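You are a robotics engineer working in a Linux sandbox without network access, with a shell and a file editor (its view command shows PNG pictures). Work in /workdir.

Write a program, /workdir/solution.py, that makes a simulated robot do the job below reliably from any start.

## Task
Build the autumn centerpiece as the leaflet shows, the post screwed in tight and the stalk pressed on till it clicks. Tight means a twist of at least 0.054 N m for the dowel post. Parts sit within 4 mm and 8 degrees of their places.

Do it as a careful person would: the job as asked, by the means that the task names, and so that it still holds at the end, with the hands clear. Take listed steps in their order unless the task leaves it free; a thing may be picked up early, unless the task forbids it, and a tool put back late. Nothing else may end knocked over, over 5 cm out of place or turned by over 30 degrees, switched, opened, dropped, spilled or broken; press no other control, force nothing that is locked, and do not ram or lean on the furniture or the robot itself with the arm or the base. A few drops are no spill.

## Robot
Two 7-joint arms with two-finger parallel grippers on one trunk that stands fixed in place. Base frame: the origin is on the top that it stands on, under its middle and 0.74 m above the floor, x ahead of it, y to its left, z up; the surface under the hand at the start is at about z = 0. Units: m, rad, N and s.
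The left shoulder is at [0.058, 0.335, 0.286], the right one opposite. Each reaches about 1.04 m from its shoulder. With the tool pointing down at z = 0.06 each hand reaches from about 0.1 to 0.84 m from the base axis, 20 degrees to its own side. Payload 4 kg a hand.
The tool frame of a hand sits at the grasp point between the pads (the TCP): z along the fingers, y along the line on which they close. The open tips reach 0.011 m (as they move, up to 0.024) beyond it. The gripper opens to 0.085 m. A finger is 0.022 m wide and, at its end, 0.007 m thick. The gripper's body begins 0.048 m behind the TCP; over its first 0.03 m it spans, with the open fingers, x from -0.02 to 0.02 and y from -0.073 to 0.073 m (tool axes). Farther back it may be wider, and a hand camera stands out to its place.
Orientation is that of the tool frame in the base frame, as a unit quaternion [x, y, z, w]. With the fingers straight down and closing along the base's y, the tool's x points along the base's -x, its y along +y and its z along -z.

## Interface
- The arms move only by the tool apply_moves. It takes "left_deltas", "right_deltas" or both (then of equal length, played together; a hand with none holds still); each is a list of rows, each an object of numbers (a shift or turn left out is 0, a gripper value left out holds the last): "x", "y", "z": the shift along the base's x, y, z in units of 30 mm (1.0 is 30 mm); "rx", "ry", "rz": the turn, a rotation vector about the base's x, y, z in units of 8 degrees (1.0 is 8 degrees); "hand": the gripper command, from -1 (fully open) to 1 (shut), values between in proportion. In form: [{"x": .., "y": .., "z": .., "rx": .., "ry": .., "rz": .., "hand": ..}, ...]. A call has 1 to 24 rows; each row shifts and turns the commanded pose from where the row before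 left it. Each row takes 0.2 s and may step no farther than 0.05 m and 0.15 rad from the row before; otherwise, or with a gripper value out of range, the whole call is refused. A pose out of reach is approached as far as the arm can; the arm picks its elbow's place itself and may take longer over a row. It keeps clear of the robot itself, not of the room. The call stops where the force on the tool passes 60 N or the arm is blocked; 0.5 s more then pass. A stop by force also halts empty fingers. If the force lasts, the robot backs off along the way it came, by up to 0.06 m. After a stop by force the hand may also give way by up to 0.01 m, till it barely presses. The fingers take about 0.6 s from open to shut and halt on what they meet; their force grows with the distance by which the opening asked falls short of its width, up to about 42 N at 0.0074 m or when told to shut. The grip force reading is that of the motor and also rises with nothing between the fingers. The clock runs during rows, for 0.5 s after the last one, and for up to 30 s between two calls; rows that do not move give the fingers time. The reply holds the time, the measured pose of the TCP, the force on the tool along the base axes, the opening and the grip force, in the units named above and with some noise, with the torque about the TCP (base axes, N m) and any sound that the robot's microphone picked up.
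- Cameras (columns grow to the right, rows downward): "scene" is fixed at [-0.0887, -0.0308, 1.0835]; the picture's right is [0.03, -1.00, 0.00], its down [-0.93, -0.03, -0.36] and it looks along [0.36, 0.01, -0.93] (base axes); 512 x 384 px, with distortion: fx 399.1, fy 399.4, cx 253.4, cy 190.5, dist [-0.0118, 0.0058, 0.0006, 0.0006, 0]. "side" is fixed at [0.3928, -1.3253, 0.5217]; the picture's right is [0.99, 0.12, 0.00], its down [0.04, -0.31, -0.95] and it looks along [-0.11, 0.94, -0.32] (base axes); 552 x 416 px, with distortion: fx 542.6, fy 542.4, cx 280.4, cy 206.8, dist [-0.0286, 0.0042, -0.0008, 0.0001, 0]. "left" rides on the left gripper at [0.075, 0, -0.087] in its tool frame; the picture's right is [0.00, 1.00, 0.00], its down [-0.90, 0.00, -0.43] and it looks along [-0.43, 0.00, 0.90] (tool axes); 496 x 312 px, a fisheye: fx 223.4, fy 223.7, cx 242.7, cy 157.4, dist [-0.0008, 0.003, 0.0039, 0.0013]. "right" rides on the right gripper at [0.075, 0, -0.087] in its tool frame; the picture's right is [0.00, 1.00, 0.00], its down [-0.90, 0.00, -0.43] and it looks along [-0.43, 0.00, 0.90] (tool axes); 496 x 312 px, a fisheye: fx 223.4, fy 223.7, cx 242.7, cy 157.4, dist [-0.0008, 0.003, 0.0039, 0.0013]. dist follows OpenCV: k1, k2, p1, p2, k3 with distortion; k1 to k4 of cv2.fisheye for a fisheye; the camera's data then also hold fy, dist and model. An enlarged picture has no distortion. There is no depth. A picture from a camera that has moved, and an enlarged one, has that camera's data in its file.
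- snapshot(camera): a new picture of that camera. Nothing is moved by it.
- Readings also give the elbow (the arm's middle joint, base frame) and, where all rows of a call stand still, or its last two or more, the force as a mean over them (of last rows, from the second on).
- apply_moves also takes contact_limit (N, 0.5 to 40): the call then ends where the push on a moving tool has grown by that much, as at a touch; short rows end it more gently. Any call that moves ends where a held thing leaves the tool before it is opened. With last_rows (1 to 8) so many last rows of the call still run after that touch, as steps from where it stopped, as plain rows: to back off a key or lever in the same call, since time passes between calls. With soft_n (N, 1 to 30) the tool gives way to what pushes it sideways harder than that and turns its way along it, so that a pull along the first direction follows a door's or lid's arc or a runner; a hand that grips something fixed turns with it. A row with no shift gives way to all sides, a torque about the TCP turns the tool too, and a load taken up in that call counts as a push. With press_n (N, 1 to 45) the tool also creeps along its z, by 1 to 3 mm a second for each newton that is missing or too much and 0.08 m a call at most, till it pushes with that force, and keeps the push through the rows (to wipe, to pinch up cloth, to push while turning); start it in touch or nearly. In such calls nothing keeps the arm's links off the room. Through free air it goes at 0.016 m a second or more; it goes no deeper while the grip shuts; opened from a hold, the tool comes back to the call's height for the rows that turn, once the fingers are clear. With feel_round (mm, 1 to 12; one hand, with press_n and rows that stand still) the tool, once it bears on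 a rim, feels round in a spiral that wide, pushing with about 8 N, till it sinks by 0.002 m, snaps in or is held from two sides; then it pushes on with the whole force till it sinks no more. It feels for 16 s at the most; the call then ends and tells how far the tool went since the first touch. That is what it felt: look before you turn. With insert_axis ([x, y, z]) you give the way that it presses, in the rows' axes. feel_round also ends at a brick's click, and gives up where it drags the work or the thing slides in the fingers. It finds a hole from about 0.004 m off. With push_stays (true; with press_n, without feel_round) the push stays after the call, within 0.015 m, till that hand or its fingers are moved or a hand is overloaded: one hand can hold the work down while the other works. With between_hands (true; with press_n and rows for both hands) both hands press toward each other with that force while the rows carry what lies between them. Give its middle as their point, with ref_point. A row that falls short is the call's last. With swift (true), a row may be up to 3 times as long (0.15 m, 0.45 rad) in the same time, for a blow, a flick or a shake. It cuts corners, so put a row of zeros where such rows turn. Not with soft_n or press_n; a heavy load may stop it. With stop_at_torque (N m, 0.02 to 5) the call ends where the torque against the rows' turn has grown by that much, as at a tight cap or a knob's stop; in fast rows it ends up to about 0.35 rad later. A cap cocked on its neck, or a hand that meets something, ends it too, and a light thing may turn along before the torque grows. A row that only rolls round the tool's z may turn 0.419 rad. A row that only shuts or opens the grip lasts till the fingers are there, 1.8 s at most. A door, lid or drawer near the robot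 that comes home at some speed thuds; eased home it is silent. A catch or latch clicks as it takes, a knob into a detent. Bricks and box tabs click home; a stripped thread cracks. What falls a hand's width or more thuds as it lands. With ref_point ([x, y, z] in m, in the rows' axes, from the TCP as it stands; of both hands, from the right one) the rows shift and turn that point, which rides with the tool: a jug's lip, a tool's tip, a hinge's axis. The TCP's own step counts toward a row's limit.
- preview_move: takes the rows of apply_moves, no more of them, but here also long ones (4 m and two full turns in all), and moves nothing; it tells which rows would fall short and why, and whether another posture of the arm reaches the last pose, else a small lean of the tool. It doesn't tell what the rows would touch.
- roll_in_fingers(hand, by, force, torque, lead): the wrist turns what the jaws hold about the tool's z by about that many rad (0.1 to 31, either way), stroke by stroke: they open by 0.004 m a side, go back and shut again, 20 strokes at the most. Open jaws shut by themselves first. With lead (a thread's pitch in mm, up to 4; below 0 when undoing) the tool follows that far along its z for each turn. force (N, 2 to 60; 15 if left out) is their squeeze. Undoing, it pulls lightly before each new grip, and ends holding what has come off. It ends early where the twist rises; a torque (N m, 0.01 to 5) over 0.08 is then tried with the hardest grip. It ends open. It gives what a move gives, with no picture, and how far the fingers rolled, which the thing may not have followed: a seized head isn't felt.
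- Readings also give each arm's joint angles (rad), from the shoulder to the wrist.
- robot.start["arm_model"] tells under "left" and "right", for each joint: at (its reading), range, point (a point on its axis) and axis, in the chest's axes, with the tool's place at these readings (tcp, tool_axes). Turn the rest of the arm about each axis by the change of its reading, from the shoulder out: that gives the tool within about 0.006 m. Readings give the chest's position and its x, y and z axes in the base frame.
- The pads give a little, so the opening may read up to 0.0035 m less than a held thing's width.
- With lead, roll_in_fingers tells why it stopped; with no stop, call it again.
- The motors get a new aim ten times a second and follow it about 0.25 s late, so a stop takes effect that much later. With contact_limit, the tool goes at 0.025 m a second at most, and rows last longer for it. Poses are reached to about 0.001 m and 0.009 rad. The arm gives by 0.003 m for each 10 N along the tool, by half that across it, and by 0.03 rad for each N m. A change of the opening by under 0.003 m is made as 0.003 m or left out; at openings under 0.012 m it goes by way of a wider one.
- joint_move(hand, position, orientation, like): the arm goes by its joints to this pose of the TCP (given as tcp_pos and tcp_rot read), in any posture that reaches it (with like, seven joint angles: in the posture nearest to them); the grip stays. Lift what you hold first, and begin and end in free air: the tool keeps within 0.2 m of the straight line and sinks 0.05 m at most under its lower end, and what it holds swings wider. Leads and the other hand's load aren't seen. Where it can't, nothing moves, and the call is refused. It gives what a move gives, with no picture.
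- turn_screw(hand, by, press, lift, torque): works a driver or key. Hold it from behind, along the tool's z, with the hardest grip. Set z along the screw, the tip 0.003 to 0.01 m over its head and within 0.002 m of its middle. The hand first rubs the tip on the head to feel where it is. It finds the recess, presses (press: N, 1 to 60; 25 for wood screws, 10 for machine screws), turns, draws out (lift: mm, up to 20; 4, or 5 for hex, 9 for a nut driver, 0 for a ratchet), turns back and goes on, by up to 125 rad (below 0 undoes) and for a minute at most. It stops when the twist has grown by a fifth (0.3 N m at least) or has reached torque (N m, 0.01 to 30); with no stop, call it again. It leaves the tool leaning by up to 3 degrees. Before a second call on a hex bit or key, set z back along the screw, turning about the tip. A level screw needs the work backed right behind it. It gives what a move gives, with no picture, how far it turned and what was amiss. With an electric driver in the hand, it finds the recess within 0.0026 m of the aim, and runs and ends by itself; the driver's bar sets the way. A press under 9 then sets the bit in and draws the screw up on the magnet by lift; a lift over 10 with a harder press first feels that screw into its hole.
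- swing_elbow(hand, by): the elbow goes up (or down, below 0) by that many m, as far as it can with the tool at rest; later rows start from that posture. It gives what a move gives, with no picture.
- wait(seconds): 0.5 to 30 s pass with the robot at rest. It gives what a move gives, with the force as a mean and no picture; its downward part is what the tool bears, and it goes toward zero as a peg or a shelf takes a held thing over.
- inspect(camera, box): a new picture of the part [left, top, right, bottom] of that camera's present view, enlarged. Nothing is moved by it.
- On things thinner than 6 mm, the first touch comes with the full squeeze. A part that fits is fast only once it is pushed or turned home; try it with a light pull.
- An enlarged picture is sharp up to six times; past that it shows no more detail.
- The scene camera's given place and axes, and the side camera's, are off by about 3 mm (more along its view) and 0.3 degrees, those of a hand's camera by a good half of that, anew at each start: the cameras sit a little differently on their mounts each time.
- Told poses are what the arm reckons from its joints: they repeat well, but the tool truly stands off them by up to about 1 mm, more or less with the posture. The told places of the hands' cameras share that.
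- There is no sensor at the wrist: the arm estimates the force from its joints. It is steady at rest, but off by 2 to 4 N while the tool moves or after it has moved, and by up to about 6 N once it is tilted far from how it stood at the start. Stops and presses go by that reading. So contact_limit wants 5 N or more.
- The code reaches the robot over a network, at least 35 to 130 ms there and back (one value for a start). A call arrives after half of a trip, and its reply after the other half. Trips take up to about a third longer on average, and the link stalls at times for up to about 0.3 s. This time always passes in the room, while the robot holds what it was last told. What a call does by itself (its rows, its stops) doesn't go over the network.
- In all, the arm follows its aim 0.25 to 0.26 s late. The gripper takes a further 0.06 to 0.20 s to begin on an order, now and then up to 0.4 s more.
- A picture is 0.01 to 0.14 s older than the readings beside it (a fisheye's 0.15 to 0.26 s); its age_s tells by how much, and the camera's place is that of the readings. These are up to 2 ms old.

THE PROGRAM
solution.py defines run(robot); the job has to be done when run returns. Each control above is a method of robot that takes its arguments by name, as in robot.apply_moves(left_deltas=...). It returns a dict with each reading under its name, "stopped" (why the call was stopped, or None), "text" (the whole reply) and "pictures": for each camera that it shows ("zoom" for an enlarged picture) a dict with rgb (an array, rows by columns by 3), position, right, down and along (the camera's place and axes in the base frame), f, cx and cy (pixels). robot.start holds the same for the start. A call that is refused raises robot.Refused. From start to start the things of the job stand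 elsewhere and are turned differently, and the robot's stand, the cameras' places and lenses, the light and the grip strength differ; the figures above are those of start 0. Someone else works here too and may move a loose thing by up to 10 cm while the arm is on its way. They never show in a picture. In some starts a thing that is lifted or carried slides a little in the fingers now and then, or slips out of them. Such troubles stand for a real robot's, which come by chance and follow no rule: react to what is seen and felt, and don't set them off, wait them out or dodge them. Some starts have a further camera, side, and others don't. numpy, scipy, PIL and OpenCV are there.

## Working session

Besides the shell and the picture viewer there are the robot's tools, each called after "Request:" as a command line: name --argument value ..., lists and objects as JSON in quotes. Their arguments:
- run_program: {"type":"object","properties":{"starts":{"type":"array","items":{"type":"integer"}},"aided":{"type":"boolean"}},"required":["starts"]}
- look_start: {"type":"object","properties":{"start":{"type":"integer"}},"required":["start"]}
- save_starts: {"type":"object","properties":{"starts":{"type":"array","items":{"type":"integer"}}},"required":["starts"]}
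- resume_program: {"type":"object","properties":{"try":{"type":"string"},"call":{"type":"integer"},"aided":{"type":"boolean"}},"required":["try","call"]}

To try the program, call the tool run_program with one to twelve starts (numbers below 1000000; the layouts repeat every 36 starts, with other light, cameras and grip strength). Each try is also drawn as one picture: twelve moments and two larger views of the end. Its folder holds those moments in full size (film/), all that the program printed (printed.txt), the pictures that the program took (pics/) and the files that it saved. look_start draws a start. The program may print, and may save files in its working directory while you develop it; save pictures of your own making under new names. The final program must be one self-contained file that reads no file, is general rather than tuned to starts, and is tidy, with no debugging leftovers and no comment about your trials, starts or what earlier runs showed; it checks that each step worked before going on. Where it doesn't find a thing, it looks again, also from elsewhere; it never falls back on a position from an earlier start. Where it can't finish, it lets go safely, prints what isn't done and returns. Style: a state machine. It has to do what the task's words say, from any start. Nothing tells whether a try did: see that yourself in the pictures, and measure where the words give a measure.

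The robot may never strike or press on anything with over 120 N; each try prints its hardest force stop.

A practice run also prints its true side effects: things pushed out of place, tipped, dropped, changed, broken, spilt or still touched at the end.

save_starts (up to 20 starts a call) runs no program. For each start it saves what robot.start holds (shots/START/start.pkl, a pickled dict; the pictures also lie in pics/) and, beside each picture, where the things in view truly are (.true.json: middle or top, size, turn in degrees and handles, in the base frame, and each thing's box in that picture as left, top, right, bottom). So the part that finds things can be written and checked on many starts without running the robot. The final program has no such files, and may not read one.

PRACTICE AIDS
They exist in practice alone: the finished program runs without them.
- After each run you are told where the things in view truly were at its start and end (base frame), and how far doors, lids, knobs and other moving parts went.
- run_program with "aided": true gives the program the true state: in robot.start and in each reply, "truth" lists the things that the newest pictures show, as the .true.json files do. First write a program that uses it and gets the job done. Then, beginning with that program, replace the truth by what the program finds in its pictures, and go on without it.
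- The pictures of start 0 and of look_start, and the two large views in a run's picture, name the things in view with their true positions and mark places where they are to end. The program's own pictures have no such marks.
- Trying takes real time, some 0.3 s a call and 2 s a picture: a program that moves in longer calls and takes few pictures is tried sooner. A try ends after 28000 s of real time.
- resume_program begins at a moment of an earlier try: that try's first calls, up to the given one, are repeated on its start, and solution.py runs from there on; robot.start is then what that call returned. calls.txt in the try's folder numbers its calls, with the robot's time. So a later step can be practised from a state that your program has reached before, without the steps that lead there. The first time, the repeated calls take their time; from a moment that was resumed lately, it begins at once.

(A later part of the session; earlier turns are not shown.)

```bash
cd /workdir && cat src/d1_room.py src/f_plan.py
```

```text
# ---------------------------------------------------------------- room for the hand

def fingertip(width):
    """How far the fingertips reach beyond the TCP at an opening."""
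    return (24.3 - 57.15 * (1 - np.cos(np.arcsin((width / MM / 2 - 5) / 57.15)))) * MM


def bar(start, end, radius):
    """Balls (x, y, z, radius) along a line."""
    count = int(np.linalg.norm(np.subtract(end, start)) / max(radius, 7)) + 2
    return np.c_[np.linspace(start, end, count), np.full(count, radius)]


@lru_cache(64)
def hand_balls(width, tips_only=False):
    """The gripper with its camera and wrist as balls in the tool frame."""
    y, z = width / MM / 2, fingertip(width) / MM
    knuckle = (55 + 0.18 * y, -63 - 0.56 * y)
    half = [bar((-11, y, z), (11, y, z), 0), bar((-11, y + 7, z), (11, y + 7, z), 0)]
    if tips_only:
        return np.vstack(half + [tip * [1, -1, 1, 1] for tip in half]) * MM
    for x in (-11, 0, 11):
        half += [bar((x, y, z), (x, y, z - 38), 0), bar((x, y + 12.5, z - 6), (x, y + 12.5, z - 40), 0),
                 bar((x * 0.64, y + 7, z - 43), (x * 0.64, y + 25, z - 50), 7),
                 bar((x * 0.64, y + 25, z - 50), (x * 0.64, *knuckle), 7),
                 bar((x * 1.23, y + 7, z - 43), (x * 1.23, 12.7, -77), 6)]
    half += [bar((0, *knuckle), (0, 30, -90), 12)]
    across = [(0, -60, 8, 12), (0, -78, 22, 20), (-10, -98, 14, 20), (10, -98, 14, 20),   # palm
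              (-48, -88, 12, 5), (-37, -88, 12, 5), (-48, -101, 12, 5), (-48, -114, 12, 5),
              (68, -95, 18, 4), (77, -91, 18, 4), (85, -88, 18, 4), (90, -96, 18, 4),     # camera
              (94, -104, 18, 4), (72, -106, 18, 6), (60, -113, 12, 4), (49, -118, 12, 4), (40, -124, 12, 4),
              (47, -152, 36, 10), (67, -152, 36, 10)]
    half += [bar((x, 0, z), (x, reach, z), radius) for x, z, reach, radius in across]
    rim = [(32 * np.cos(a), 32 * np.sin(a), -108, 6) for a in np.linspace(0, np.pi, 13)]
    half = np.vstack(half + [rim])
    wrist = bar((0, 0, -140), (0, 0, -310), 42)
    return np.vstack([half, half[half[:, 1] > 0] * [1, -1, 1, 1], wrist]) * MM


def part_balls(part):
    """A part as balls, in the frame that its pose is given in."""
    kind = part.kind
    if kind.flat:
        reach = kind.radius - kind.width / 4
        local = [(x, y, kind.height / 2, 0.006) for x in np.linspace(-reach, reach, 5)
                 for y in (-kind.width / 2, kind.width / 2)]
    else:
        heights = np.linspace(0, kind.height, 8)
        local = [(0, 0, z, kind.radius_at(z)) for z in heights]
    local = np.array(local)
    return np.c_[part.pose.out(local[:, :3]), local[:, 3]]


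def prism(middle, top, radius=0.0, half=(0.0, 0.0), yaw=0.0):
    """An upright obstacle: a rectangle grown by a radius, solid from its top down."""
    return [middle[0], middle[1], yaw, half[0], half[1], radius, top]


def part_prisms(part):
    kind, pose = part.kind, part.pose
    lean = np.hypot(*pose.axis[:2])
    if kind.flat:
        along = pose.axes[:, 0]
        return [prism(pose.p, part.middle[2] + kind.height / 2 + lean * kind.radius, kind.width / 2,
                      (kind.radius - kind.width / 2, 0), np.arctan2(along[1], along[0]))]
    if lean < 0.1:
        z, r, _ = kind.profile.T
        z = z if pose.axis[2] > 0 else kind.height - z
        foot = part.middle[2] - kind.height / 2
        return [prism(part.middle, foot + z[r >= share * kind.radius].max() + gap, share * kind.radius)
                for share, gap in ((1.0, 0.004), (0.7, 0.002), (0.3, 0.0))]
    edges = np.linspace(0, kind.height, 5)
    prisms = []
    for low, high in zip(edges, edges[1:]):
        radius = kind.radius_at(np.linspace(low, high, 9)).max()
        middle, flat = pose.out([0, 0, (low + high) / 2]), radius * abs(pose.axis[2])
        top = middle[2] + radius * lean + (high - low) / 2 * abs(pose.axis[2])
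        prisms.append(prism(middle, top, flat, ((high - low) / 2 * lean, radius - flat),
                            np.arctan2(pose.axis[1], pose.axis[0])))
    return prisms


def placed_balls(balls, places, axes):
    """Balls of the tool frame at many poses: (pose, ball, 3) and their radii."""
    return places[:, None] + np.einsum('nij,kj->nki', axes, balls[:, :3]), balls[:, 3]


def beside(points, obstacle):
    """Level distance of points from a prism's side."""
    x, y, yaw, half_x, half_y, radius, _ = obstacle
    dx, dy = points[..., 0] - x, points[..., 1] - y
    along = abs(dx * np.cos(yaw) + dy * np.sin(yaw)) - half_x
    across = abs(dy * np.cos(yaw) - dx * np.sin(yaw)) - half_y
    inside = np.minimum(np.maximum(along, across), 0)
    return np.hypot(np.maximum(along, 0), np.maximum(across, 0)) + inside - radius


def clearances(points, radii, prisms):
    """(pose, prism): the gap between the balls of each pose and each prism."""
    gaps = np.full((len(points), len(prisms)), 0.05)
    lowest = (points[..., 2] - radii).min(0)
    for i, obstacle in enumerate(prisms):
        low = lowest < obstacle[-1] + 0.03
        if low.any():
            side, above = beside(points[:, low], obstacle), points[:, low, 2] - obstacle[-1]
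            gap = np.hypot(np.maximum(side, 0), np.maximum(above, 0)) + np.minimum(np.maximum(side, above), 0)
            gaps[:, i] = np.minimum((gap - radii[low]).min(1), 0.05)
    return gaps


def rise_needed(points, radii, prisms, margin):
    """For each pose, how far it must rise (or may sink, below 0) to clear every prism by a margin."""
    rise = np.full(len(points), -1.0)
    for obstacle in prisms:
        near = beside(points, obstacle) < radii + margin
        rise = np.maximum(rise, np.where(near, obstacle[-1] + margin + radii - points[..., 2], -1).max(1))
    return rise


# Furnishings, from the middle of the tray that they stand on: x, y, half side, top, and what they are made for.
TRAY_BLOCKS = {
    'left': [(95, 0, 14, 31, POST), (95, 72, 18, 26, CANDLE), (-3, 72, 13, 26, CONE), (-95, 72, 13, 26, RED)],
    'right': [(95, -50, 18, 26, CANDLE), (92, 45, 13, 26, CONE), (-98, 0, 13, 26, YELLOW), (-98, -75, 13, 26, PINK)]}
TRAY_RISERS = {'left': (-5, -39, 18), 'right': (-3, 59, 18)}
LEAFLET_WIDTH, LEAFLET_SLOPE = 0.423, 1.42


@dataclass
class Room:
    """What the hands have to keep clear of."""
    trays: dict = field(default_factory=dict)     # side: pose of its middle
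    plank: Pose = None
    leaflet_y: float = None
    loose: list = field(default_factory=list)
    built: list = field(default_factory=list)
    mirages: list = field(default_factory=list)   # sightings that a closer look did not bear out

    @property
    def leaflet_x(self):
        """Of the leaflet's front edge, which runs along the back of the trays."""
        return np.mean([tray.p[0] for tray in self.trays.values()]) + 0.168

    def furniture(self):
        prisms = [prism((0, 0), 0, 5.0), prism((0, 0), 0.09, 0.055), prism((0.04, 0), 0.11, 0, (0.04, 0.033)),
                  prism((0.059, 0.335), 0.28, 0.05), prism((0.059, -0.335), 0.28, 0.05)]
        for side, tray in self.trays.items():
            yaw = np.arctan2(tray.axes[1, 0], tray.axes[0, 0])
            prisms.append(prism(tray.p, TRAY.height, 0.01, TRAY.outline.max(0) - 0.01, yaw))
            prisms += [prism(tray.out([x * MM, y * MM, 0]), top * MM, 0, (half * MM, half * MM), yaw)
                       for x, y, half, top, _ in TRAY_BLOCKS[side]]
        if 'left' in self.trays:
            x, y, _ = self.trays['left'].p
            prisms.append(prism((x + 0.095, y + 0.27), 0.115, 0.02, (0.165, 0.105)))      # basket
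            prisms.append(prism((x + 0.48, 0), 1.0, 0, (0.1, 2.0)))                        # wall
            if self.leaflet_y is not None:
                steps = np.array([0, 5, 12, 22, 35, 52, 72, 95, 120, 148, 178]) * MM
                prisms += [prism((self.leaflet_x + 0.1 + front, self.leaflet_y), 0.003 + LEAFLET_SLOPE * back, 0,
                                 (0.1, LEAFLET_WIDTH / 2 + 0.002)) for front, back in zip(steps, steps[1:])]
        if self.plank is not None:
            yaw = np.arctan2(self.plank.axes[1, 0], self.plank.axes[0, 0])
            prisms.append(prism(self.plank.p, PLANK.height, 0.02, PLANK.outline.max(0) - 0.02, yaw))
        return prisms

    def obstacles(self, without=None):
        prisms = self.furniture()
        for part in self.loose + self.built:
            if part is not without:
                prisms += part_prisms(part)
        return np.array(prisms)

    def floor(self, point):
        """The height of the table, tray, riser or plank at a point."""
        boards = [(TRAY, tray) for tray in self.trays.values()] + [(PLANK, self.plank)] * (self.plank is not None)
        heights = [kind.height for kind, pose in boards if (abs(pose.into(point)[:2]) < kind.outline.max(0)).all()]
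        heights += [riser.p[2] for riser in self.risers() if np.linalg.norm((riser.p - point)[:2]) < 0.015]
        return max(heights, default=0.0)

    def risers(self):
        """The poses in which a leaf lies on a tray's riser."""
        return [tray @ Pose(np.multiply(TRAY_RISERS[side], MM), spin(np.pi / 2 * UP))
                for side, tray in self.trays.items()]

    def sockets(self, kind):
        """The poses in which a long part stands in a tray's block, or the post loose in the plank."""
        poses = [tray @ Pose([x * MM, y * MM, TRAY.height]) for side, tray in self.trays.items()
                 for x, y, _, _, owner in TRAY_BLOCKS[side] if owner is kind]
        return poses + [self.plank @ Pose(np.r_[HOLES['post'][:2], 24] * MM)] * (kind is POST)

    def hidden(self, eye, point):
        """Whether tall furniture stands between the eye and a point, or over it."""
        line = np.linspace(point, eye, 40)
        return any(((beside(line, obstacle) < 0) & (line[:, 2] < obstacle[-1])).any()
                   for obstacle in self.furniture() if obstacle[-1] > PLANK.height + 0.002)

    def move_plank(self, pose):
        """The plank has shifted, and with it what is built on it."""
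        for part in self.built:
            part.pose = pose @ self.plank.inverse() @ part.pose
        self.plank = pose

    def under_shelf(self, points, radii):
        """For each pose, whether the hand comes near the shelf on the left wall."""
        edge = self.trays['left'].p[1] + 0.31 if 'left' in self.trays else 0.46
        return ((points[..., 1] + radii > edge) & (points[..., 2] + radii > 0.39)).any(1)


# ---------------------------------------------------------------- choosing viewpoints and grips

STRIDE = 0.045          # to either side, between two looks at one thing
ALL_TILTS = np.array([0, 20, -20, 45, -45, 60, -60, 75, -75, 90, -90, 105, -105, 120, -120, 135, -135]) * DEG


@dataclass(eq=False)
class Grip:
    price: float
    pose: Pose             # of the tool in the part's frame
    width: float           # between the pads
    span: float            # that the fingers have to pass


@dataclass
class Option:
    """A pose of the tool that is free and within reach."""
    cost: float
    pose: Pose
    opening: float = OPEN
    drop: float = 0.0      # how far over its seat the part is let go
    grip: Grip = None


@dataclass
class Plan:
    cost: float
    pick: Option
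    place: Option


def nearby(prisms, point, reach=0.35):
    return prisms[[beside(point, obstacle) < reach for obstacle in prisms]]


def crowding(arm, room, balls, places, axes, prisms, gap=0.0005):
    """For each pose, a cost for narrow gaps and strained postures; infinite where the hand doesn't fit."""
    lifted = np.c_[places[:, :2], np.maximum(places[:, 2] + 0.04, np.minimum(places[:, 2] + 0.1, 0.26))]
    cost = arm.strain(places, axes) + arm.strain(lifted, axes)
    able = np.isfinite(cost)
    if able.any():
        points, radii = placed_balls(balls, places[able], axes[able])
        gaps = clearances(points, radii, prisms)
        blocked = (gaps.min(1) < gap) | room.under_shelf(points + (lifted - places)[able, None], radii)
        cost[able] += np.where(blocked, np.inf, 3 * np.exp(-np.maximum(gaps, 0) / 0.004).sum(1))
    return cost


def options_of(costs, places, axes, **details):
    return [Option(costs[i], Pose(places[i], axes[i]), **details) for i in np.flatnonzero(np.isfinite(costs))]


def distinct(options, count):
    """The cheapest options that differ in their direction."""
    kept = []
    for option in sorted(options, key=lambda option: option.cost):
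        if len(kept) < count and all(option.pose.axes[:, 1] @ other.pose.axes[:, 1] < 0.9 for other in kept):
            kept.append(option)
    return kept


def viewpoints(arm, room, point, distance, leans, stride=0.0, subject=None):
    """Tool poses from which the camera sees a point, also from a stride to either side, best first."""
    yaws, options = np.arange(0, 360, 15) * DEG, []
    prisms, balls = nearby(room.obstacles(), point, 0.5), arm.balls()
    others = [part for part in room.loose + room.built
              if part is not subject and np.linalg.norm(part.middle - point) < 0.2]
    around = point + 0.018 * heading(np.arange(6) * 60 * DEG)
    for rank, lean in enumerate(leans):
        axes = tool_axes(yaws, lean - 15 * DEG)
        eyes = point - distance * (heading(yaws) * np.sin(lean) - UP * np.cos(lean))
        places = eyes - axes @ arm.mount.p
        costs = 0.7 * rank + 0.1 * abs(arm.posture(places, axes)[2] - np.pi + arm.joints[6])
        for step in {-stride, stride}:
            costs += crowding(arm, room, balls, places + step * axes[..., 1], axes, prisms, gap=0.02)
            for i in np.flatnonzero(np.isfinite(costs)):
                eye = eyes[i] + step * axes[i, :, 1]
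                costs[i] += 5 * room.hidden(eye, point) + 4 * sum(part.covers(eye, around).mean() for part in others)
        options += options_of(costs, places, axes)
    return [option.pose for option in distinct(options, 6)]


def peeks(arm, room, pose, point, side):
    """Tool poses to one side of the given one from which a loaded hand sees round a point, best first."""
    across = unit(pose.axes[:, 1] * [1, 1, 0])
    around = np.vstack([point + radius * heading(np.arange(8) * 45 * DEG) for radius in (0.007, 0.015, 0.025)])
    others = [part for part in room.built if np.linalg.norm((part.middle - point)[:2]) > 0.01]
    options = []
    for aside in (0.03, 0.045, 0.06):
        for ahead in (0.0, 0.025, -0.025, 0.05, -0.05, 0.075, -0.075):
            peek = arm.clear_of(room, pose.shifted(side * aside * across + ahead * np.cross(UP, across)))
            seen = arm.would_see(peek, around)
            for part in others:
                seen &= ~part.covers(peek.out(arm.mount.p), around)
            cost = 4 * np.linalg.norm(peek.p - pose.p) - 6 * min(aside, STRIDE) - 2 * seen.mean()
            options.append(Option(cost + 0.3 * arm.strain(peek.p, peek.axes), peek))
    return [option.pose for option in sorted(options, key=lambda option: option.cost) if np.isfinite(option.cost)]


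def turns_of(kind):
    """The turns about its axis that leave a part looking the same."""
    return spin(np.multiply.outer([0, np.pi] if kind.flat else np.arange(0, 360, 7.5) * DEG, UP))


def grips_of(kind, awkward=False):
    """The grips on a kind, cheapest first. Awkward ones hold it at any tilt, off its middle or by its ends."""
    span = kind.width if kind.flat else 2 * kind.radius
    holds = [(0.3 * rank, tool_axes(0.0, tilt), kind.width, span) for rank, tilt in enumerate(kind.tilts)]
    if awkward:
        holds += [(5.0, tool_axes(0.0, tilt), kind.width, span) for tilt in ALL_TILTS if tilt not in kind.tilts]
    if awkward and not kind.flat and kind.height < 0.045:
        holds.append((5.0, spin([np.pi / 2, 0, 0]), kind.height, kind.height + 0.002))
    grips = []
    for price, axes, width, span in holds:
        for depth in {kind.grip_depth, min(kind.grip_depth, 0.004), 0.0015, -0.002 if awkward else 0.0015}:
            for slide in (0.0, 0.006, -0.006, 0.011, -0.011) if awkward else (0.0,):
                place = kind.grip_at * UP + axes @ [slide, 0, depth - fingertip(width)]
                cost = price + 3 * (1 - depth / kind.grip_depth) + 4 * (depth < 0) + 400 * abs(slide)
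                grips.append(Grip(cost, Pose(place, axes), width, span))
    return sorted(grips, key=lambda grip: grip.price)


def tool_poses(kind, pose, grip):
    """Places and axes of the tool for a grip on a part, all round it."""
    frames = pose.axes @ turns_of(kind)
    return pose.p + frames @ grip.pose.p, frames @ grip.pose.axes


def pick_options(arm, room, part, grips):
    """For each grip that can be had on a part, a few ways to take it."""
    prisms = nearby(room.obstacles(without=part), part.middle)
    for grip in grips:
        places, axes = tool_poses(part.kind, part.pose, grip)
        able = (abs(axes[:, 2, 1]) < 0.27) & (axes[:, 2, 2] < -0.5)
        places, axes, options = places[able], axes[able], []
        for spare, price in ((0.005, 1.5), (0.009, 0.5), (0.016, 0.0)):
            if len(places):
                opening = min(grip.span + spare, OPEN)
                balls = np.vstack([hand_balls(opening), hand_balls(grip.width, tips_only=True)])
                costs = crowding(arm, room, balls, places, axes, prisms) + grip.price + price + 4 * abs(axes[:, 2, 1])
                options += options_of(costs, places, axes, opening=opening, grip=grip)
                places, axes = places[np.isfinite(costs)], axes[np.isfinite(costs)]
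        if options:
            yield distinct(options, 4)


def place_options(arm, room, kind, grip, seat, without=None):
    places, axes = tool_poses(kind, seat, grip)
    opening = min(grip.span + 0.008, OPEN)
    balls = np.vstack([hand_balls(grip.width), hand_balls(opening)])
    prisms = nearby(room.obstacles(without), seat.p)
    options = []
    for drop in (0.0, 0.004, 0.008, 0.012) if kind.enters == 0 else (0.0,):
        costs = crowding(arm, room, balls, places + drop * UP, axes, prisms) + 150 * drop
        options += options_of(costs, places + drop * UP, axes, opening=opening, drop=drop)
    return options


def plans(arm, room, part, seat, ways_to_pick):
    """Ways to take a part to a seat in one grip, best first."""
    found = []
    for picks in ways_to_pick:
        for place in distinct(place_options(arm, room, part.kind, picks[0].grip, seat, part), 4):
            for pick in picks:
                twists = [arm.posture(option.pose.p, option.pose.axes)[2] for option in (pick, place)]
                found.append(Plan(pick.cost + place.cost + 0.03 * abs(twists[0] - twists[1]), pick, place))
        if len(found) > 12 and min(plan.cost for plan in found) < picks[0].grip.price + 1:
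            break
    return sorted(found, key=lambda plan: plan.cost)


def free_places(arm, room, without, count):
    """The roomiest places on the table or a tray within the arm's easy reach."""
    xs, ys = np.meshgrid(np.arange(0.14, 0.5, 0.02), np.arange(-0.5, 0.5, 0.02))
    points = np.c_[xs.ravel(), ys.ravel(), np.zeros(xs.size)]
    room_around = np.full(len(points), 0.1)
    for obstacle in room.obstacles(without)[1:]:
        side = beside(points, obstacle)
        room_around = np.minimum(room_around, 2 * abs(side) if obstacle[-1] <= TRAY.height else side)
    between = (points[:, 1] < room.trays['left'].p[1] + 0.1) & (points[:, 1] > room.trays['right'].p[1] - 0.1)
    distance = np.linalg.norm((points - arm.shoulder)[:, :2], axis=1)
    worth = np.where(between, room_around - 0.15 * abs(distance - 0.38), -1)
    places = []
    for point in points[np.argsort(-worth)]:
        if len(places) < count and all(np.linalg.norm(point[:2] - other[:2]) > 0.08 for other in places):
            places.append(point + room.floor(point) * UP)
    return places


def stopovers(arm, room, part):
    """Poses in which a part may be set down to be taken with a better grip, the most helpful first."""
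    kind = part.kind
    if kind.flat:
        return [riser for riser in room.risers()
                if all(np.linalg.norm(other.middle - riser.p) > 0.06 for other in room.loose if other is not part)]
    places = free_places(arm, room, part, 3)
    poses = [Pose(place) for place in places] if kind.profile[0, 1] > 0.007 else []
    if kind.rests[1] > 60 * DEG:
        for place in places:
            for yaw in np.arange(0, 360, 60) * DEG:
                axes = spin(yaw * UP) @ spin([0, kind.rests[1], 0])
                poses.append(Pose(place + kind.depth_under(kind.rests[1]) * UP - axes @ kind.bulk, axes))
    return poses
```

```bash
cd /workdir && cat src/g_job.py
```

```text
# ---------------------------------------------------------------- the job

@dataclass
class Step:
    kind: Kind
    hole: str
    foot: float     # the height of its foot when it sits
    guide: Kind     # what it goes into or onto

    @property
    def name(self):
        return f'{self.kind.name} at {self.hole}'

    @property
    def mouth(self):
        """The height of its foot when it begins to enter."""
        return {PLANK: 0.031, POST: 0.159, HOLDER: 0.053}[self.guide]

    def seat(self, room):
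        return room.plank @ Pose([HOLES[self.hole][0] * MM, HOLES[self.hole][1] * MM, self.foot])


STEPS = [Step(kind, hole, foot * MM, guide) for kind, hole, foot, guide in (
    (POST, 'post', 21, PLANK), (LARGE_LEAF, 'post', 31, POST), (ORANGE, 'post', 36, POST),
    (SMALL_LEAF, 'post', 78, POST), (LILAC, 'post', 83, POST), (CREAM, 'post', 118, POST), (STALK, 'post', 146, POST),
    (CONE, 'cone left', 14, PLANK), (CONE, 'cone right', 14, PLANK),
    (HOLDER, 'holder left', 21, PLANK), (HOLDER, 'holder right', 21, PLANK),
    (YELLOW, 'dahlia middle', 15, PLANK), (RED, 'dahlia left', 15, PLANK), (PINK, 'dahlia right', 15, PLANK),
    (CANDLE, 'holder left', 35, HOLDER), (CANDLE, 'holder right', 35, HOLDER))]
TRIES = 10                       # troubles that one step may run into
NUDGES = np.array([(0, 0), (0, 0), (1.6, 0), (-1.6, 0), (0, 1.6), (0, -1.6), (3.2, 0), (-3.2, 0)]) * MM


class Builder:
    """The state machine. Each state is a method that does its part and returns the next state."""

    def __init__(self, robot):
        self.robot, self.room = robot, Room()
        self.left, self.right = Arm(robot, 'left'), Arm(robot, 'right')
        self.left.other, self.right.other = self.right, self.left
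        self.arm = self.right
        self.todo, self.troubles = list(STEPS), 0
        self.part = None             # the loose part that is next
        self.last_seen = None        # the point from which it went missing
        self.views = []              # close pictures of it, later of where it is to go
        self.pick = self.place = None
        self.stopover = None         # where it is to be set down first, if anywhere

    def run(self):
        state = self.calibrate
        while state is not None and self.troubles < 2 * TRIES:
            try:
                state = state()
            except (Trouble, self.robot.Refused) as trouble:
                print(f'{state.__name__}: {trouble}')
                self.troubles += 1
                state = self.recover
        for step in self.todo:
            print(f'not done: {step.name}')

    @property
    def step(self):
        return self.todo[0]

    @property
    def seat(self):
        return self.stopover or self.step.seat(self.room)

    # ------------------------------------------------------------ states that find things

    def calibrate(self):
        for arm in (self.left, self.right):
            arm.calibrate()
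        return self.survey

    def survey(self):
        """Finds the trays, the plank, the leaflet and the parts from high above."""
        room, pictures = self.room, []
        for arm, y in ((self.right, -0.33), (self.left, 0.03), (self.left, 0.24), (self.right, -0.12)):
            pictures += self.look_down(arm, y)
        for arm, beyond, covered in ((self.left, 0.09, 0.34), (self.right, -0.17, 0.38)):
            y = find_tray(arm.side, pictures).pose.p[1] + beyond
            if abs(y) > covered:
                pictures += self.look_down(arm, y)
        trays, plank = {side: find_tray(side, pictures) for side in ('left', 'right')}, find_plank(pictures)
        if min(found.score for found in (plank, *trays.values())) < SEEN:
            raise Trouble('the plank or a tray was not found')
        room.trays, room.plank = {side: found.pose for side, found in trays.items()}, plank.pose
        room.leaflet_y = find_leaflet(room, pictures)
        take_stock(self.missing(), pictures, room)
        self.park(self.left)
        return self.choose

    def choose(self):
        """Picks the part for the next step; of two alike, the one on the side of its hole."""
        if not self.todo:
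            return self.finish
        self.stopover = None
        candidates = [part for part in self.room.loose if part.kind is self.step.kind]
        if not candidates:
            return self.search
        if self.part not in candidates:
            sides = [step.seat(self.room).p[1] for step in self.todo if step.kind is self.step.kind]
            self.part = max(candidates, key=lambda part: (sides[0] - np.mean(sides)) * part.middle[1])
        return self.locate

    def search(self):
        """Looks for a missing part from one place after another."""
        start = self.seat.p if self.last_seen is None else self.last_seen
        points = [np.array([x, y, 0.02]) for x in (0.1, 0.3, 0.5) for y in np.arange(-0.65, 0.5, 0.22)]
        for point in sorted([np.r_[start[:2], 0.02]] + points, key=lambda point: np.linalg.norm((point - start)[:2])):
            viewpoint = self.viewpoint(point, 0.36, np.roll([0, 15, 30], -self.troubles) * DEG)
            if viewpoint is not None:
                self.arm.travel(viewpoint, self.room, OPEN)
                self.keep_track(self.arm.look(point, 0.25))
                if any(part.kind is self.step.kind for part in self.room.loose):
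                    return self.choose
        self.room.mirages.clear()
        raise Trouble(f'the {self.step.kind.name} is nowhere to be seen')

    def locate(self):
        """Takes the part's exact pose from two close looks."""
        room, part, kind = self.room, self.part, self.part.kind
        point = part.pose.out(kind.bulk)
        self.views = self.look_twice(part)
        fits = [found for found in sightings(kind, self.views, room, 2, stereo=True)
                if np.linalg.norm(found.pose.out(kind.bulk) - point) < 0.04
                and all(fill_of(Part(kind, found.pose), [view]) > 0.3 for view in self.views)]
        if fits:
            part.pose = fits[0].pose
        else:
            room.loose.remove(part)
            room.mirages.append(part)
            self.last_seen = point
        self.keep_track(self.arm.look(point, 0.2))
        if part not in room.loose:
            raise Trouble(f'the {kind.name} is not where it was')
        return self.plan

    def plan(self):
        """Chooses an arm and a grip that bring the part to its seat, or else to where a better grip is to be had."""
        room, part, seat = self.room, self.part, self.seat
        arms, good = (self.arm, self.arm.other), grips_of(part.kind)
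        for arm in arms:
            if self.adopt(arm, plans(arm, room, part, seat, pick_options(arm, room, part, good)), 12):
                return self.grasp
        picks = {arm: list(pick_options(arm, room, part, grips_of(part.kind, awkward=True))) for arm in arms}
        for limit in (18, np.inf):
            for arm in arms:
                direct = [ways for ways in picks[arm] if ways[0].grip.width == part.kind.width]
                if self.adopt(arm, plans(arm, room, part, seat, direct), limit):
                    return self.grasp
            for arm in arms:
                for stopover in stopovers(arm, room, part):
                    ways = [way for way in plans(arm, room, part, stopover, picks[arm][:12]) if way.cost < 2 * limit]
                    rested = Part(part.kind, stopover)
                    onward = (plans(hand, room, rested, seat, pick_options(hand, room, rested, good)) for hand in arms)
                    if ways and (limit == np.inf or any(more and more[0].cost < 12 for more in onward)):
                        if self.adopt(arm, ways, np.inf):
                            self.stopover = stopover
                            return self.grasp
        raise Trouble(f'no grip on the {part.kind.name} was found')

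    # ------------------------------------------------------------ states that move parts

    def grasp(self):
        arm, part, kind, pick = self.arm, self.part, self.part.kind, self.pick.pose
        away = unit(UP - pick.axes[:, 1] * pick.axes[2, 1])
        height = max(prism[-1] for prism in part_prisms(part)) - pick.out(hand_balls(OPEN)[:, :3])[:, 2].min()
        arm.travel(pick.shifted(max(height + 0.015, 0.03) * away), self.room, self.pick.opening)
        view = arm.look(part.middle, kind.size + 0.012)
        now = fit_part(kind, part.pose, freedom((3, 3, 0.7)), [view])
        if now.score < SEEN - 0.1 or np.linalg.norm(now.pose.p - part.pose.p) > 0.004:
            raise Trouble(f'the {kind.name} has moved')
        pose = fit_part(kind, part.pose, 0.3 * resting_freedom(kind, part.pose), self.views + [view]).pose
        pick, part.pose = pick.shifted(pose.out(kind.grip_at * UP) - part.pose.out(kind.grip_at * UP)), pose
        arm.go(pick.shifted(0.014 * away), contact_limit=TOUCH)
        arm.go(pick.shifted(pick.p + 0.014 * away - arm.pose.p), contact_limit=TOUCH)
        arm.set_fingers(0)
        if not self.holds_it():
            arm.set_fingers(self.pick.opening)
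            raise Trouble(f'the fingers missed the {kind.name}')
        inside = arm.pose.inverse() @ part.pose
        arm.load = Part(kind, inside.shifted([0, -inside.out(kind.grip_at * UP)[1], 0]))
        self.room.loose.remove(part)
        arm.go(arm.aim.raised(0.035), 0.01)
        self.see_load()
        return self.carry

    def carry(self):
        """Brings the part over its place and, on the way, takes two looks at what it is to enter."""
        arm, room = self.arm, self.room
        self.choose_place()
        if self.stopover is not None:
            arm.travel(arm.clear_of(room, self.place.pose.raised(0.02)), room)
            self.see_load()
            return self.set_down
        self.views = []
        for side in (1, -1):
            for peek in peeks(arm, room, self.entry().raised(0.02), self.mouth(), side)[:9:2]:
                if arm.reaches(arm.route_from_here(peek, room)):
                    arm.travel(peek, room)
                    self.views.append(arm.look(self.mouth(), 0.07))
                    break
        self.see_guide(4)
        self.see_load()
        self.choose_place()
        arm.travel(arm.clear_of(room, self.entry().raised(0.014), 0.003), room)
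        arm.go(self.entry().raised(0.014), contact_limit=TOUCH)
        return self.insert

    def insert(self):
        """Feels for the hole; where the part lands on the rim it looks again and tries a little to one side."""
        arm, step = self.arm, self.step
        arm.clicks = 0
        for along, across in NUDGES:
            self.views.append(self.see_load())
            self.see_guide(1.5)
            entry = self.entry()
            sideways = unit(entry.axes[:, 1] * [1, 1, 0])
            entry = arm.dock(entry.shifted(across * sideways + along * np.cross(UP, sideways)), 0.004, arm.load.pose.p)
            self.push(entry.raised(-0.009), 0.003, PUSH)
            if step.mouth - arm.held().pose.p[2] > 0.0035:
                return self.press if step.kind is STALK else self.lower
            arm.go(self.entry().raised(0.01))
        raise Trouble(f'the {step.kind.name} does not go in')

    def lower(self):
        """Guides the part down till it sits."""
        arm, step = self.arm, self.step
        level = step.foot + self.place.drop
        beyond = 0.005 if step.kind.enters else 0.0
        self.push(arm.aim.raised(level - beyond - arm.held().pose.p[2]), 0.005, PUSH)
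        if arm.held().pose.p[2] - level > 0.0055:
            raise Trouble(f'the {step.kind.name} sticks on its way down')
        if step.kind is not POST:
            return self.release
        return self.screw if arm.pose.axis[2] < -np.cos(3 * DEG) else self.leave

    def screw(self):
        """Turns the post in till the twist holds twice in a row."""
        arm, stops = self.arm, 0
        for _ in range(8):
            by, force, torque = (2, 25, 0.08) if stops else (20, 15, 0.07)
            reply = arm.call('roll_in_fingers', hand=arm.side, by=by, force=force, torque=torque, lead=1.0)
            stops = stops + 1 if 'twist' in (reply['stopped'] or '') else 0
            if stops == 2:
                return self.release
        raise Trouble('the post does not get tight')

    def press(self):
        """Presses the stalk on till it clicks."""
        arm = self.arm
        for force in (22, 30, 38):
            if not arm.clicks:
                self.push(arm.aim.raised(self.step.foot - 0.012 - arm.held().pose.p[2]), 0.002, force)
        if not arm.clicks:
            raise Trouble('the stalk does not click')
        return self.release

    def release(self):
        self.let_go(Part(self.step.kind, self.seat))
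        return self.check

    def check(self):
        """Looks whether the part sits where it should; in doubt, twice more from better places."""
        room, kind = self.room, self.step.kind
        part = Part(kind, self.seat)
        room.built.append(part)
        try:
            found = self.see_seated(part, [self.arm.look(part.middle, kind.size + 0.015)], 1)
            if not sits(found, part):
                views = self.look_twice(part)
                fits = [self.see_seated(part, views, doubt) for doubt in (1, 4)]
                found = fits[fits[1].support > fits[0].support + 0.1]
        finally:
            room.built.remove(part)
        if not sits(found, part):
            self.last_seen = part.middle
            room.loose += [Part(kind, found.pose)] * (found.score > SEEN)
            raise Trouble(f'the {kind.name} does not sit')
        room.built.append(part)
        self.todo.pop(0)
        self.troubles, self.last_seen = 0, None
        return self.choose

    def set_down(self):
        """Stands or lays the part on its stopover."""
        self.choose_place()
        self.push(self.place.pose.raised(-0.006 if self.place.drop == 0 else 0.0), 0.004, TOUCH)
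        return self.leave

    def leave(self):
        """Lets go of the part where it rests, to take it anew."""
        self.part = self.arm.held()
        self.let_go(self.part)
        self.room.loose.append(self.part)
        return self.choose if self.troubles <= TRIES else self.finish

    def recover(self):
        """Gets the hand clear after a trouble, and takes up the step again or gives up."""
        arm, room = self.arm, self.room
        arm.call('wait', seconds=1.0)
        lost = arm.load is not None and not self.holds_it()
        if lost:
            self.last_seen, arm.load = arm.held().middle, None
        arm.slide(arm.clear_of(room, arm.pose), 0.015)
        if room.plank is None:
            return self.survey if self.troubles <= TRIES else None
        if self.troubles > TRIES:
            self.stopover = arm.load and self.resting_place()
            return self.finish if arm.load is None else self.carry
        if lost and self.stopover is None and np.linalg.norm((self.last_seen - self.seat.p)[:2]) < 0.01:
            return self.check if self.step.kind not in (POST, STALK) else self.choose
        return self.choose if arm.load is None else self.carry

    def finish(self):
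        for arm in (self.arm, self.arm.other):
            self.park(arm)

    # ------------------------------------------------------------ what the states share

    def missing(self):
        """The kinds still to be built that are neither known to lie somewhere nor in the hand."""
        kinds = [step.kind for step in self.todo]
        for part in self.room.loose + [self.arm.load] * (self.arm.load is not None):
            if part.kind in kinds:
                kinds.remove(part.kind)
        return kinds

    def keep_track(self, picture):
        """Forgets loose parts that are gone from where the picture shows their places, and looks for missing ones."""
        room, eye = self.room, picture.camera.p
        for part in list(room.loose):
            body = part.pose.out(part.kind.body)
            covered = any(other.covers(eye, body).any() for other in room.loose + room.built if other is not part)
            if picture.shows(body).all() and not covered and not room.hidden(eye, part.middle):
                if fill_of(part, [picture]) < 0.15:
                    room.loose.remove(part)
        take_stock(self.missing(), [picture], room)

    def look_down(self, arm, y):
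        axes = tool_axes(arm.sign * 90 * DEG, -9 * DEG)
        x = 0.31 - 0.03 * (self.troubles % 3)
        arm.travel(Pose([x, y, 0.47] - axes @ arm.mount.p, axes), self.room)
        return arm.look_wide()

    def look_twice(self, part):
        """Two close pictures of a part from a stride apart; none if no arm gets there."""
        point, views = part.pose.out(part.kind.bulk), []
        viewpoint = self.viewpoint(point, 0.18 + part.kind.size, np.array([30, 15, 42, 0]) * DEG, STRIDE, part)
        for side in (1, -1) if viewpoint else ():
            self.arm.travel(viewpoint.shifted(side * STRIDE * viewpoint.axes[:, 1]), self.room, OPEN)
            views.append(self.arm.look(point, part.kind.size + 0.018))
        return views

    def park(self, arm):
        """Out to the arm's own side, high above the table."""
        y = self.room.trays[arm.side].p[1] + 0.15 * arm.sign
        pose = Pose([0.33, y, 0.27], tool_axes(arm.sign * 90 * DEG))
        if np.linalg.norm(arm.pose.p - pose.p) > 0.01:
            arm.travel(pose, self.room)

    def use(self, arm):
        if arm is not self.arm:
            self.park(self.arm)
            self.arm = arm

    def viewpoint(self, point, distance, leans, stride=0.0, subject=None):
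        """A pose from which to look at a point, for the arm on that side if it can."""
        on_left = point[1] > np.mean([tray.p[1] for tray in self.room.trays.values()])
        for arm in (self.left, self.right) if on_left else (self.right, self.left):
            for pose in viewpoints(arm, self.room, point, distance, leans, stride, subject):
                self.use(arm)
                first, second = (pose.shifted(side * stride * pose.axes[:, 1]) for side in (1, -1))
                if arm.reaches(arm.route_from_here(first, self.room) + [second]):
                    return pose
        return None

    def adopt(self, arm, ways, limit):
        """Takes the best plan within a cost that the arm can follow, if there is one."""
        ways = [way for way in ways if way.cost < limit]
        for way in ways[:3] + ways[3::4][:8]:
            self.use(arm)
            there = arm.route_from_here(way.pick.pose, self.room)
            onward = arm.route(way.pick.pose, way.place.pose, self.room, arm.balls())
            if arm.reaches(there) and arm.reaches(there + onward):
                self.pick, self.place = way.pick, way.place
                return True
        return False

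    def places_for(self, seat):
        """The ways to hold the hand at a seat, for the way that the part now lies in it."""
        grip = replace(self.pick.grip, pose=self.arm.load.pose.inverse())
        return place_options(self.arm, self.room, self.arm.load.kind, grip, seat)

    def choose_place(self):
        arm, former = self.arm, self.place.pose
        options = self.places_for(self.seat)
        options.sort(key=lambda option: option.cost + 3 * np.linalg.norm(rotvec(option.pose.axes @ former.axes.T)))
        for option in options[:3] + options[3::5][:6]:
            if arm.reaches(arm.route_from_here(option.pose, self.room)):
                self.place = option
                return
        self.stopover = self.resting_place()
        raise Trouble(f'the {arm.load.kind.name} cannot be brought to its place in this grip')

    def resting_place(self):
        poses = [pose for pose in stopovers(self.arm, self.room, self.arm.held()) if self.places_for(pose)]
        if not poses:
            raise Trouble(f'there is no place to set the {self.arm.load.kind.name} down')
        return poses[0] if self.stopover is None else poses[self.troubles % len(poses)]

    def mouth(self):
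        return np.r_[self.seat.p[:2], self.step.mouth]

    def entry(self):
        """The tool's pose at which the held part stands upright with its foot at the mouth."""
        load = self.arm.load.pose
        axes = leaning(self.place.pose.axes @ load.axis).T @ self.place.pose.axes
        return Pose(self.mouth() - axes @ load.p, axes)

    def holds_it(self):
        return abs(self.arm.width - self.pick.grip.width) < 0.0065

    def push(self, target, step, force):
        """Moves the held part toward a target till it gets there or meets that force."""
        reply = self.arm.slide(target, step, contact_limit=force)
        if not self.holds_it() or 'left the tool' in (reply['stopped'] or ''):
            raise Trouble(f'the {self.arm.load.kind.name} has slipped')

    def blockers(self, subject):
        return [part for part in self.room.built + [Part(PLANK, self.room.plank)] if part.kind is not subject.kind]

    def see_load(self):
        """Looks how the part lies in the fingers. Returns the picture."""
        arm, kind = self.arm, self.arm.load.kind
        view = arm.look(arm.held().middle, kind.size + 0.02)
        guess, pivot = view.tool @ arm.load.pose, view.tool.out([0, 0, fingertip(arm.width) - kind.grip_depth])
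        best = None
        for scale in (1, 4, 10):
            motions = np.c_[freedom((0.8 * scale, 0.5, 0.8 * scale), axes=view.tool.axes),
                            freedom(turn=np.multiply((1.5, 1.5, 1.5 * kind.flat), scale), axes=guess.axes)]
            found = fit_part(kind, guess, motions, [view], pivot, effort=1.5)
            if best is None or found.support > best.support + 0.06:
                best = found
        if best.support < 0.5:
            raise Trouble(f'the {kind.name} is not seen in the fingers')
        arm.load.pose = view.tool.inverse() @ best.pose
        return view

    def see_guide(self, doubt):
        """Finds what the part is to enter in the close pictures, and moves the plank's pose along with it."""
        room, kind, mouth = self.room, self.step.guide, self.mouth()
        guides = [part for part in room.built + [Part(PLANK, room.plank)] if part.kind is kind]
        guide = min(guides, key=lambda part: np.linalg.norm(part.middle - mouth))
        motions = freedom((doubt, doubt, 0.8), (0, 0, 0.25 * doubt * kind.flat))
        views = self.views[:2] + self.views[2:][-1:]
        found = fit_part(kind, guide.pose, motions, views, mouth, self.blockers(guide), 1.5)
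        if found.support < 0.5:
            raise Trouble(f'the {kind.name} is not where it was')
        moved = found.pose @ guide.pose.inverse() @ room.plank
        room.move_plank(Pose([*moved.p[:2], 0], moved.axes))

    def see_seated(self, part, views, doubt):
        motions = doubt * freedom((1.2, 1.2, 2), (1.5, 1.5, 2 * part.kind.flat))
        return fit_part(part.kind, part.pose, motions, views, blockers=self.blockers(part))

    def let_go(self, part):
        """Opens and lifts the fingers straight off the part."""
        arm = self.arm
        arm.set_fingers(max(self.place.opening, min(arm.width + 0.008, OPEN)))
        arm.load = None
        lowest = arm.pose.out(hand_balls(OPEN)[:, :3])[:, 2].min()
        top = max([prism[-1] for prism in part_prisms(part)] + [self.step.mouth * (self.stopover is None)])
        arm.go(arm.aim.raised(max(top + 0.015 - lowest, 0.03)), 0.015)


def sits(found, part):
    """Whether a fit shows a part on its seat."""
    off = found.pose.out(part.kind.bulk) - part.pose.out(part.kind.bulk)
    turn = np.linalg.norm(rotvec(found.pose.axes @ part.pose.axes.T))
    return found.score > SEEN and np.linalg.norm(off[:2]) < 0.005 and abs(off[2]) < 0.004 and turn < 7 * DEG


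def run(robot):
    Builder(robot).run()
```

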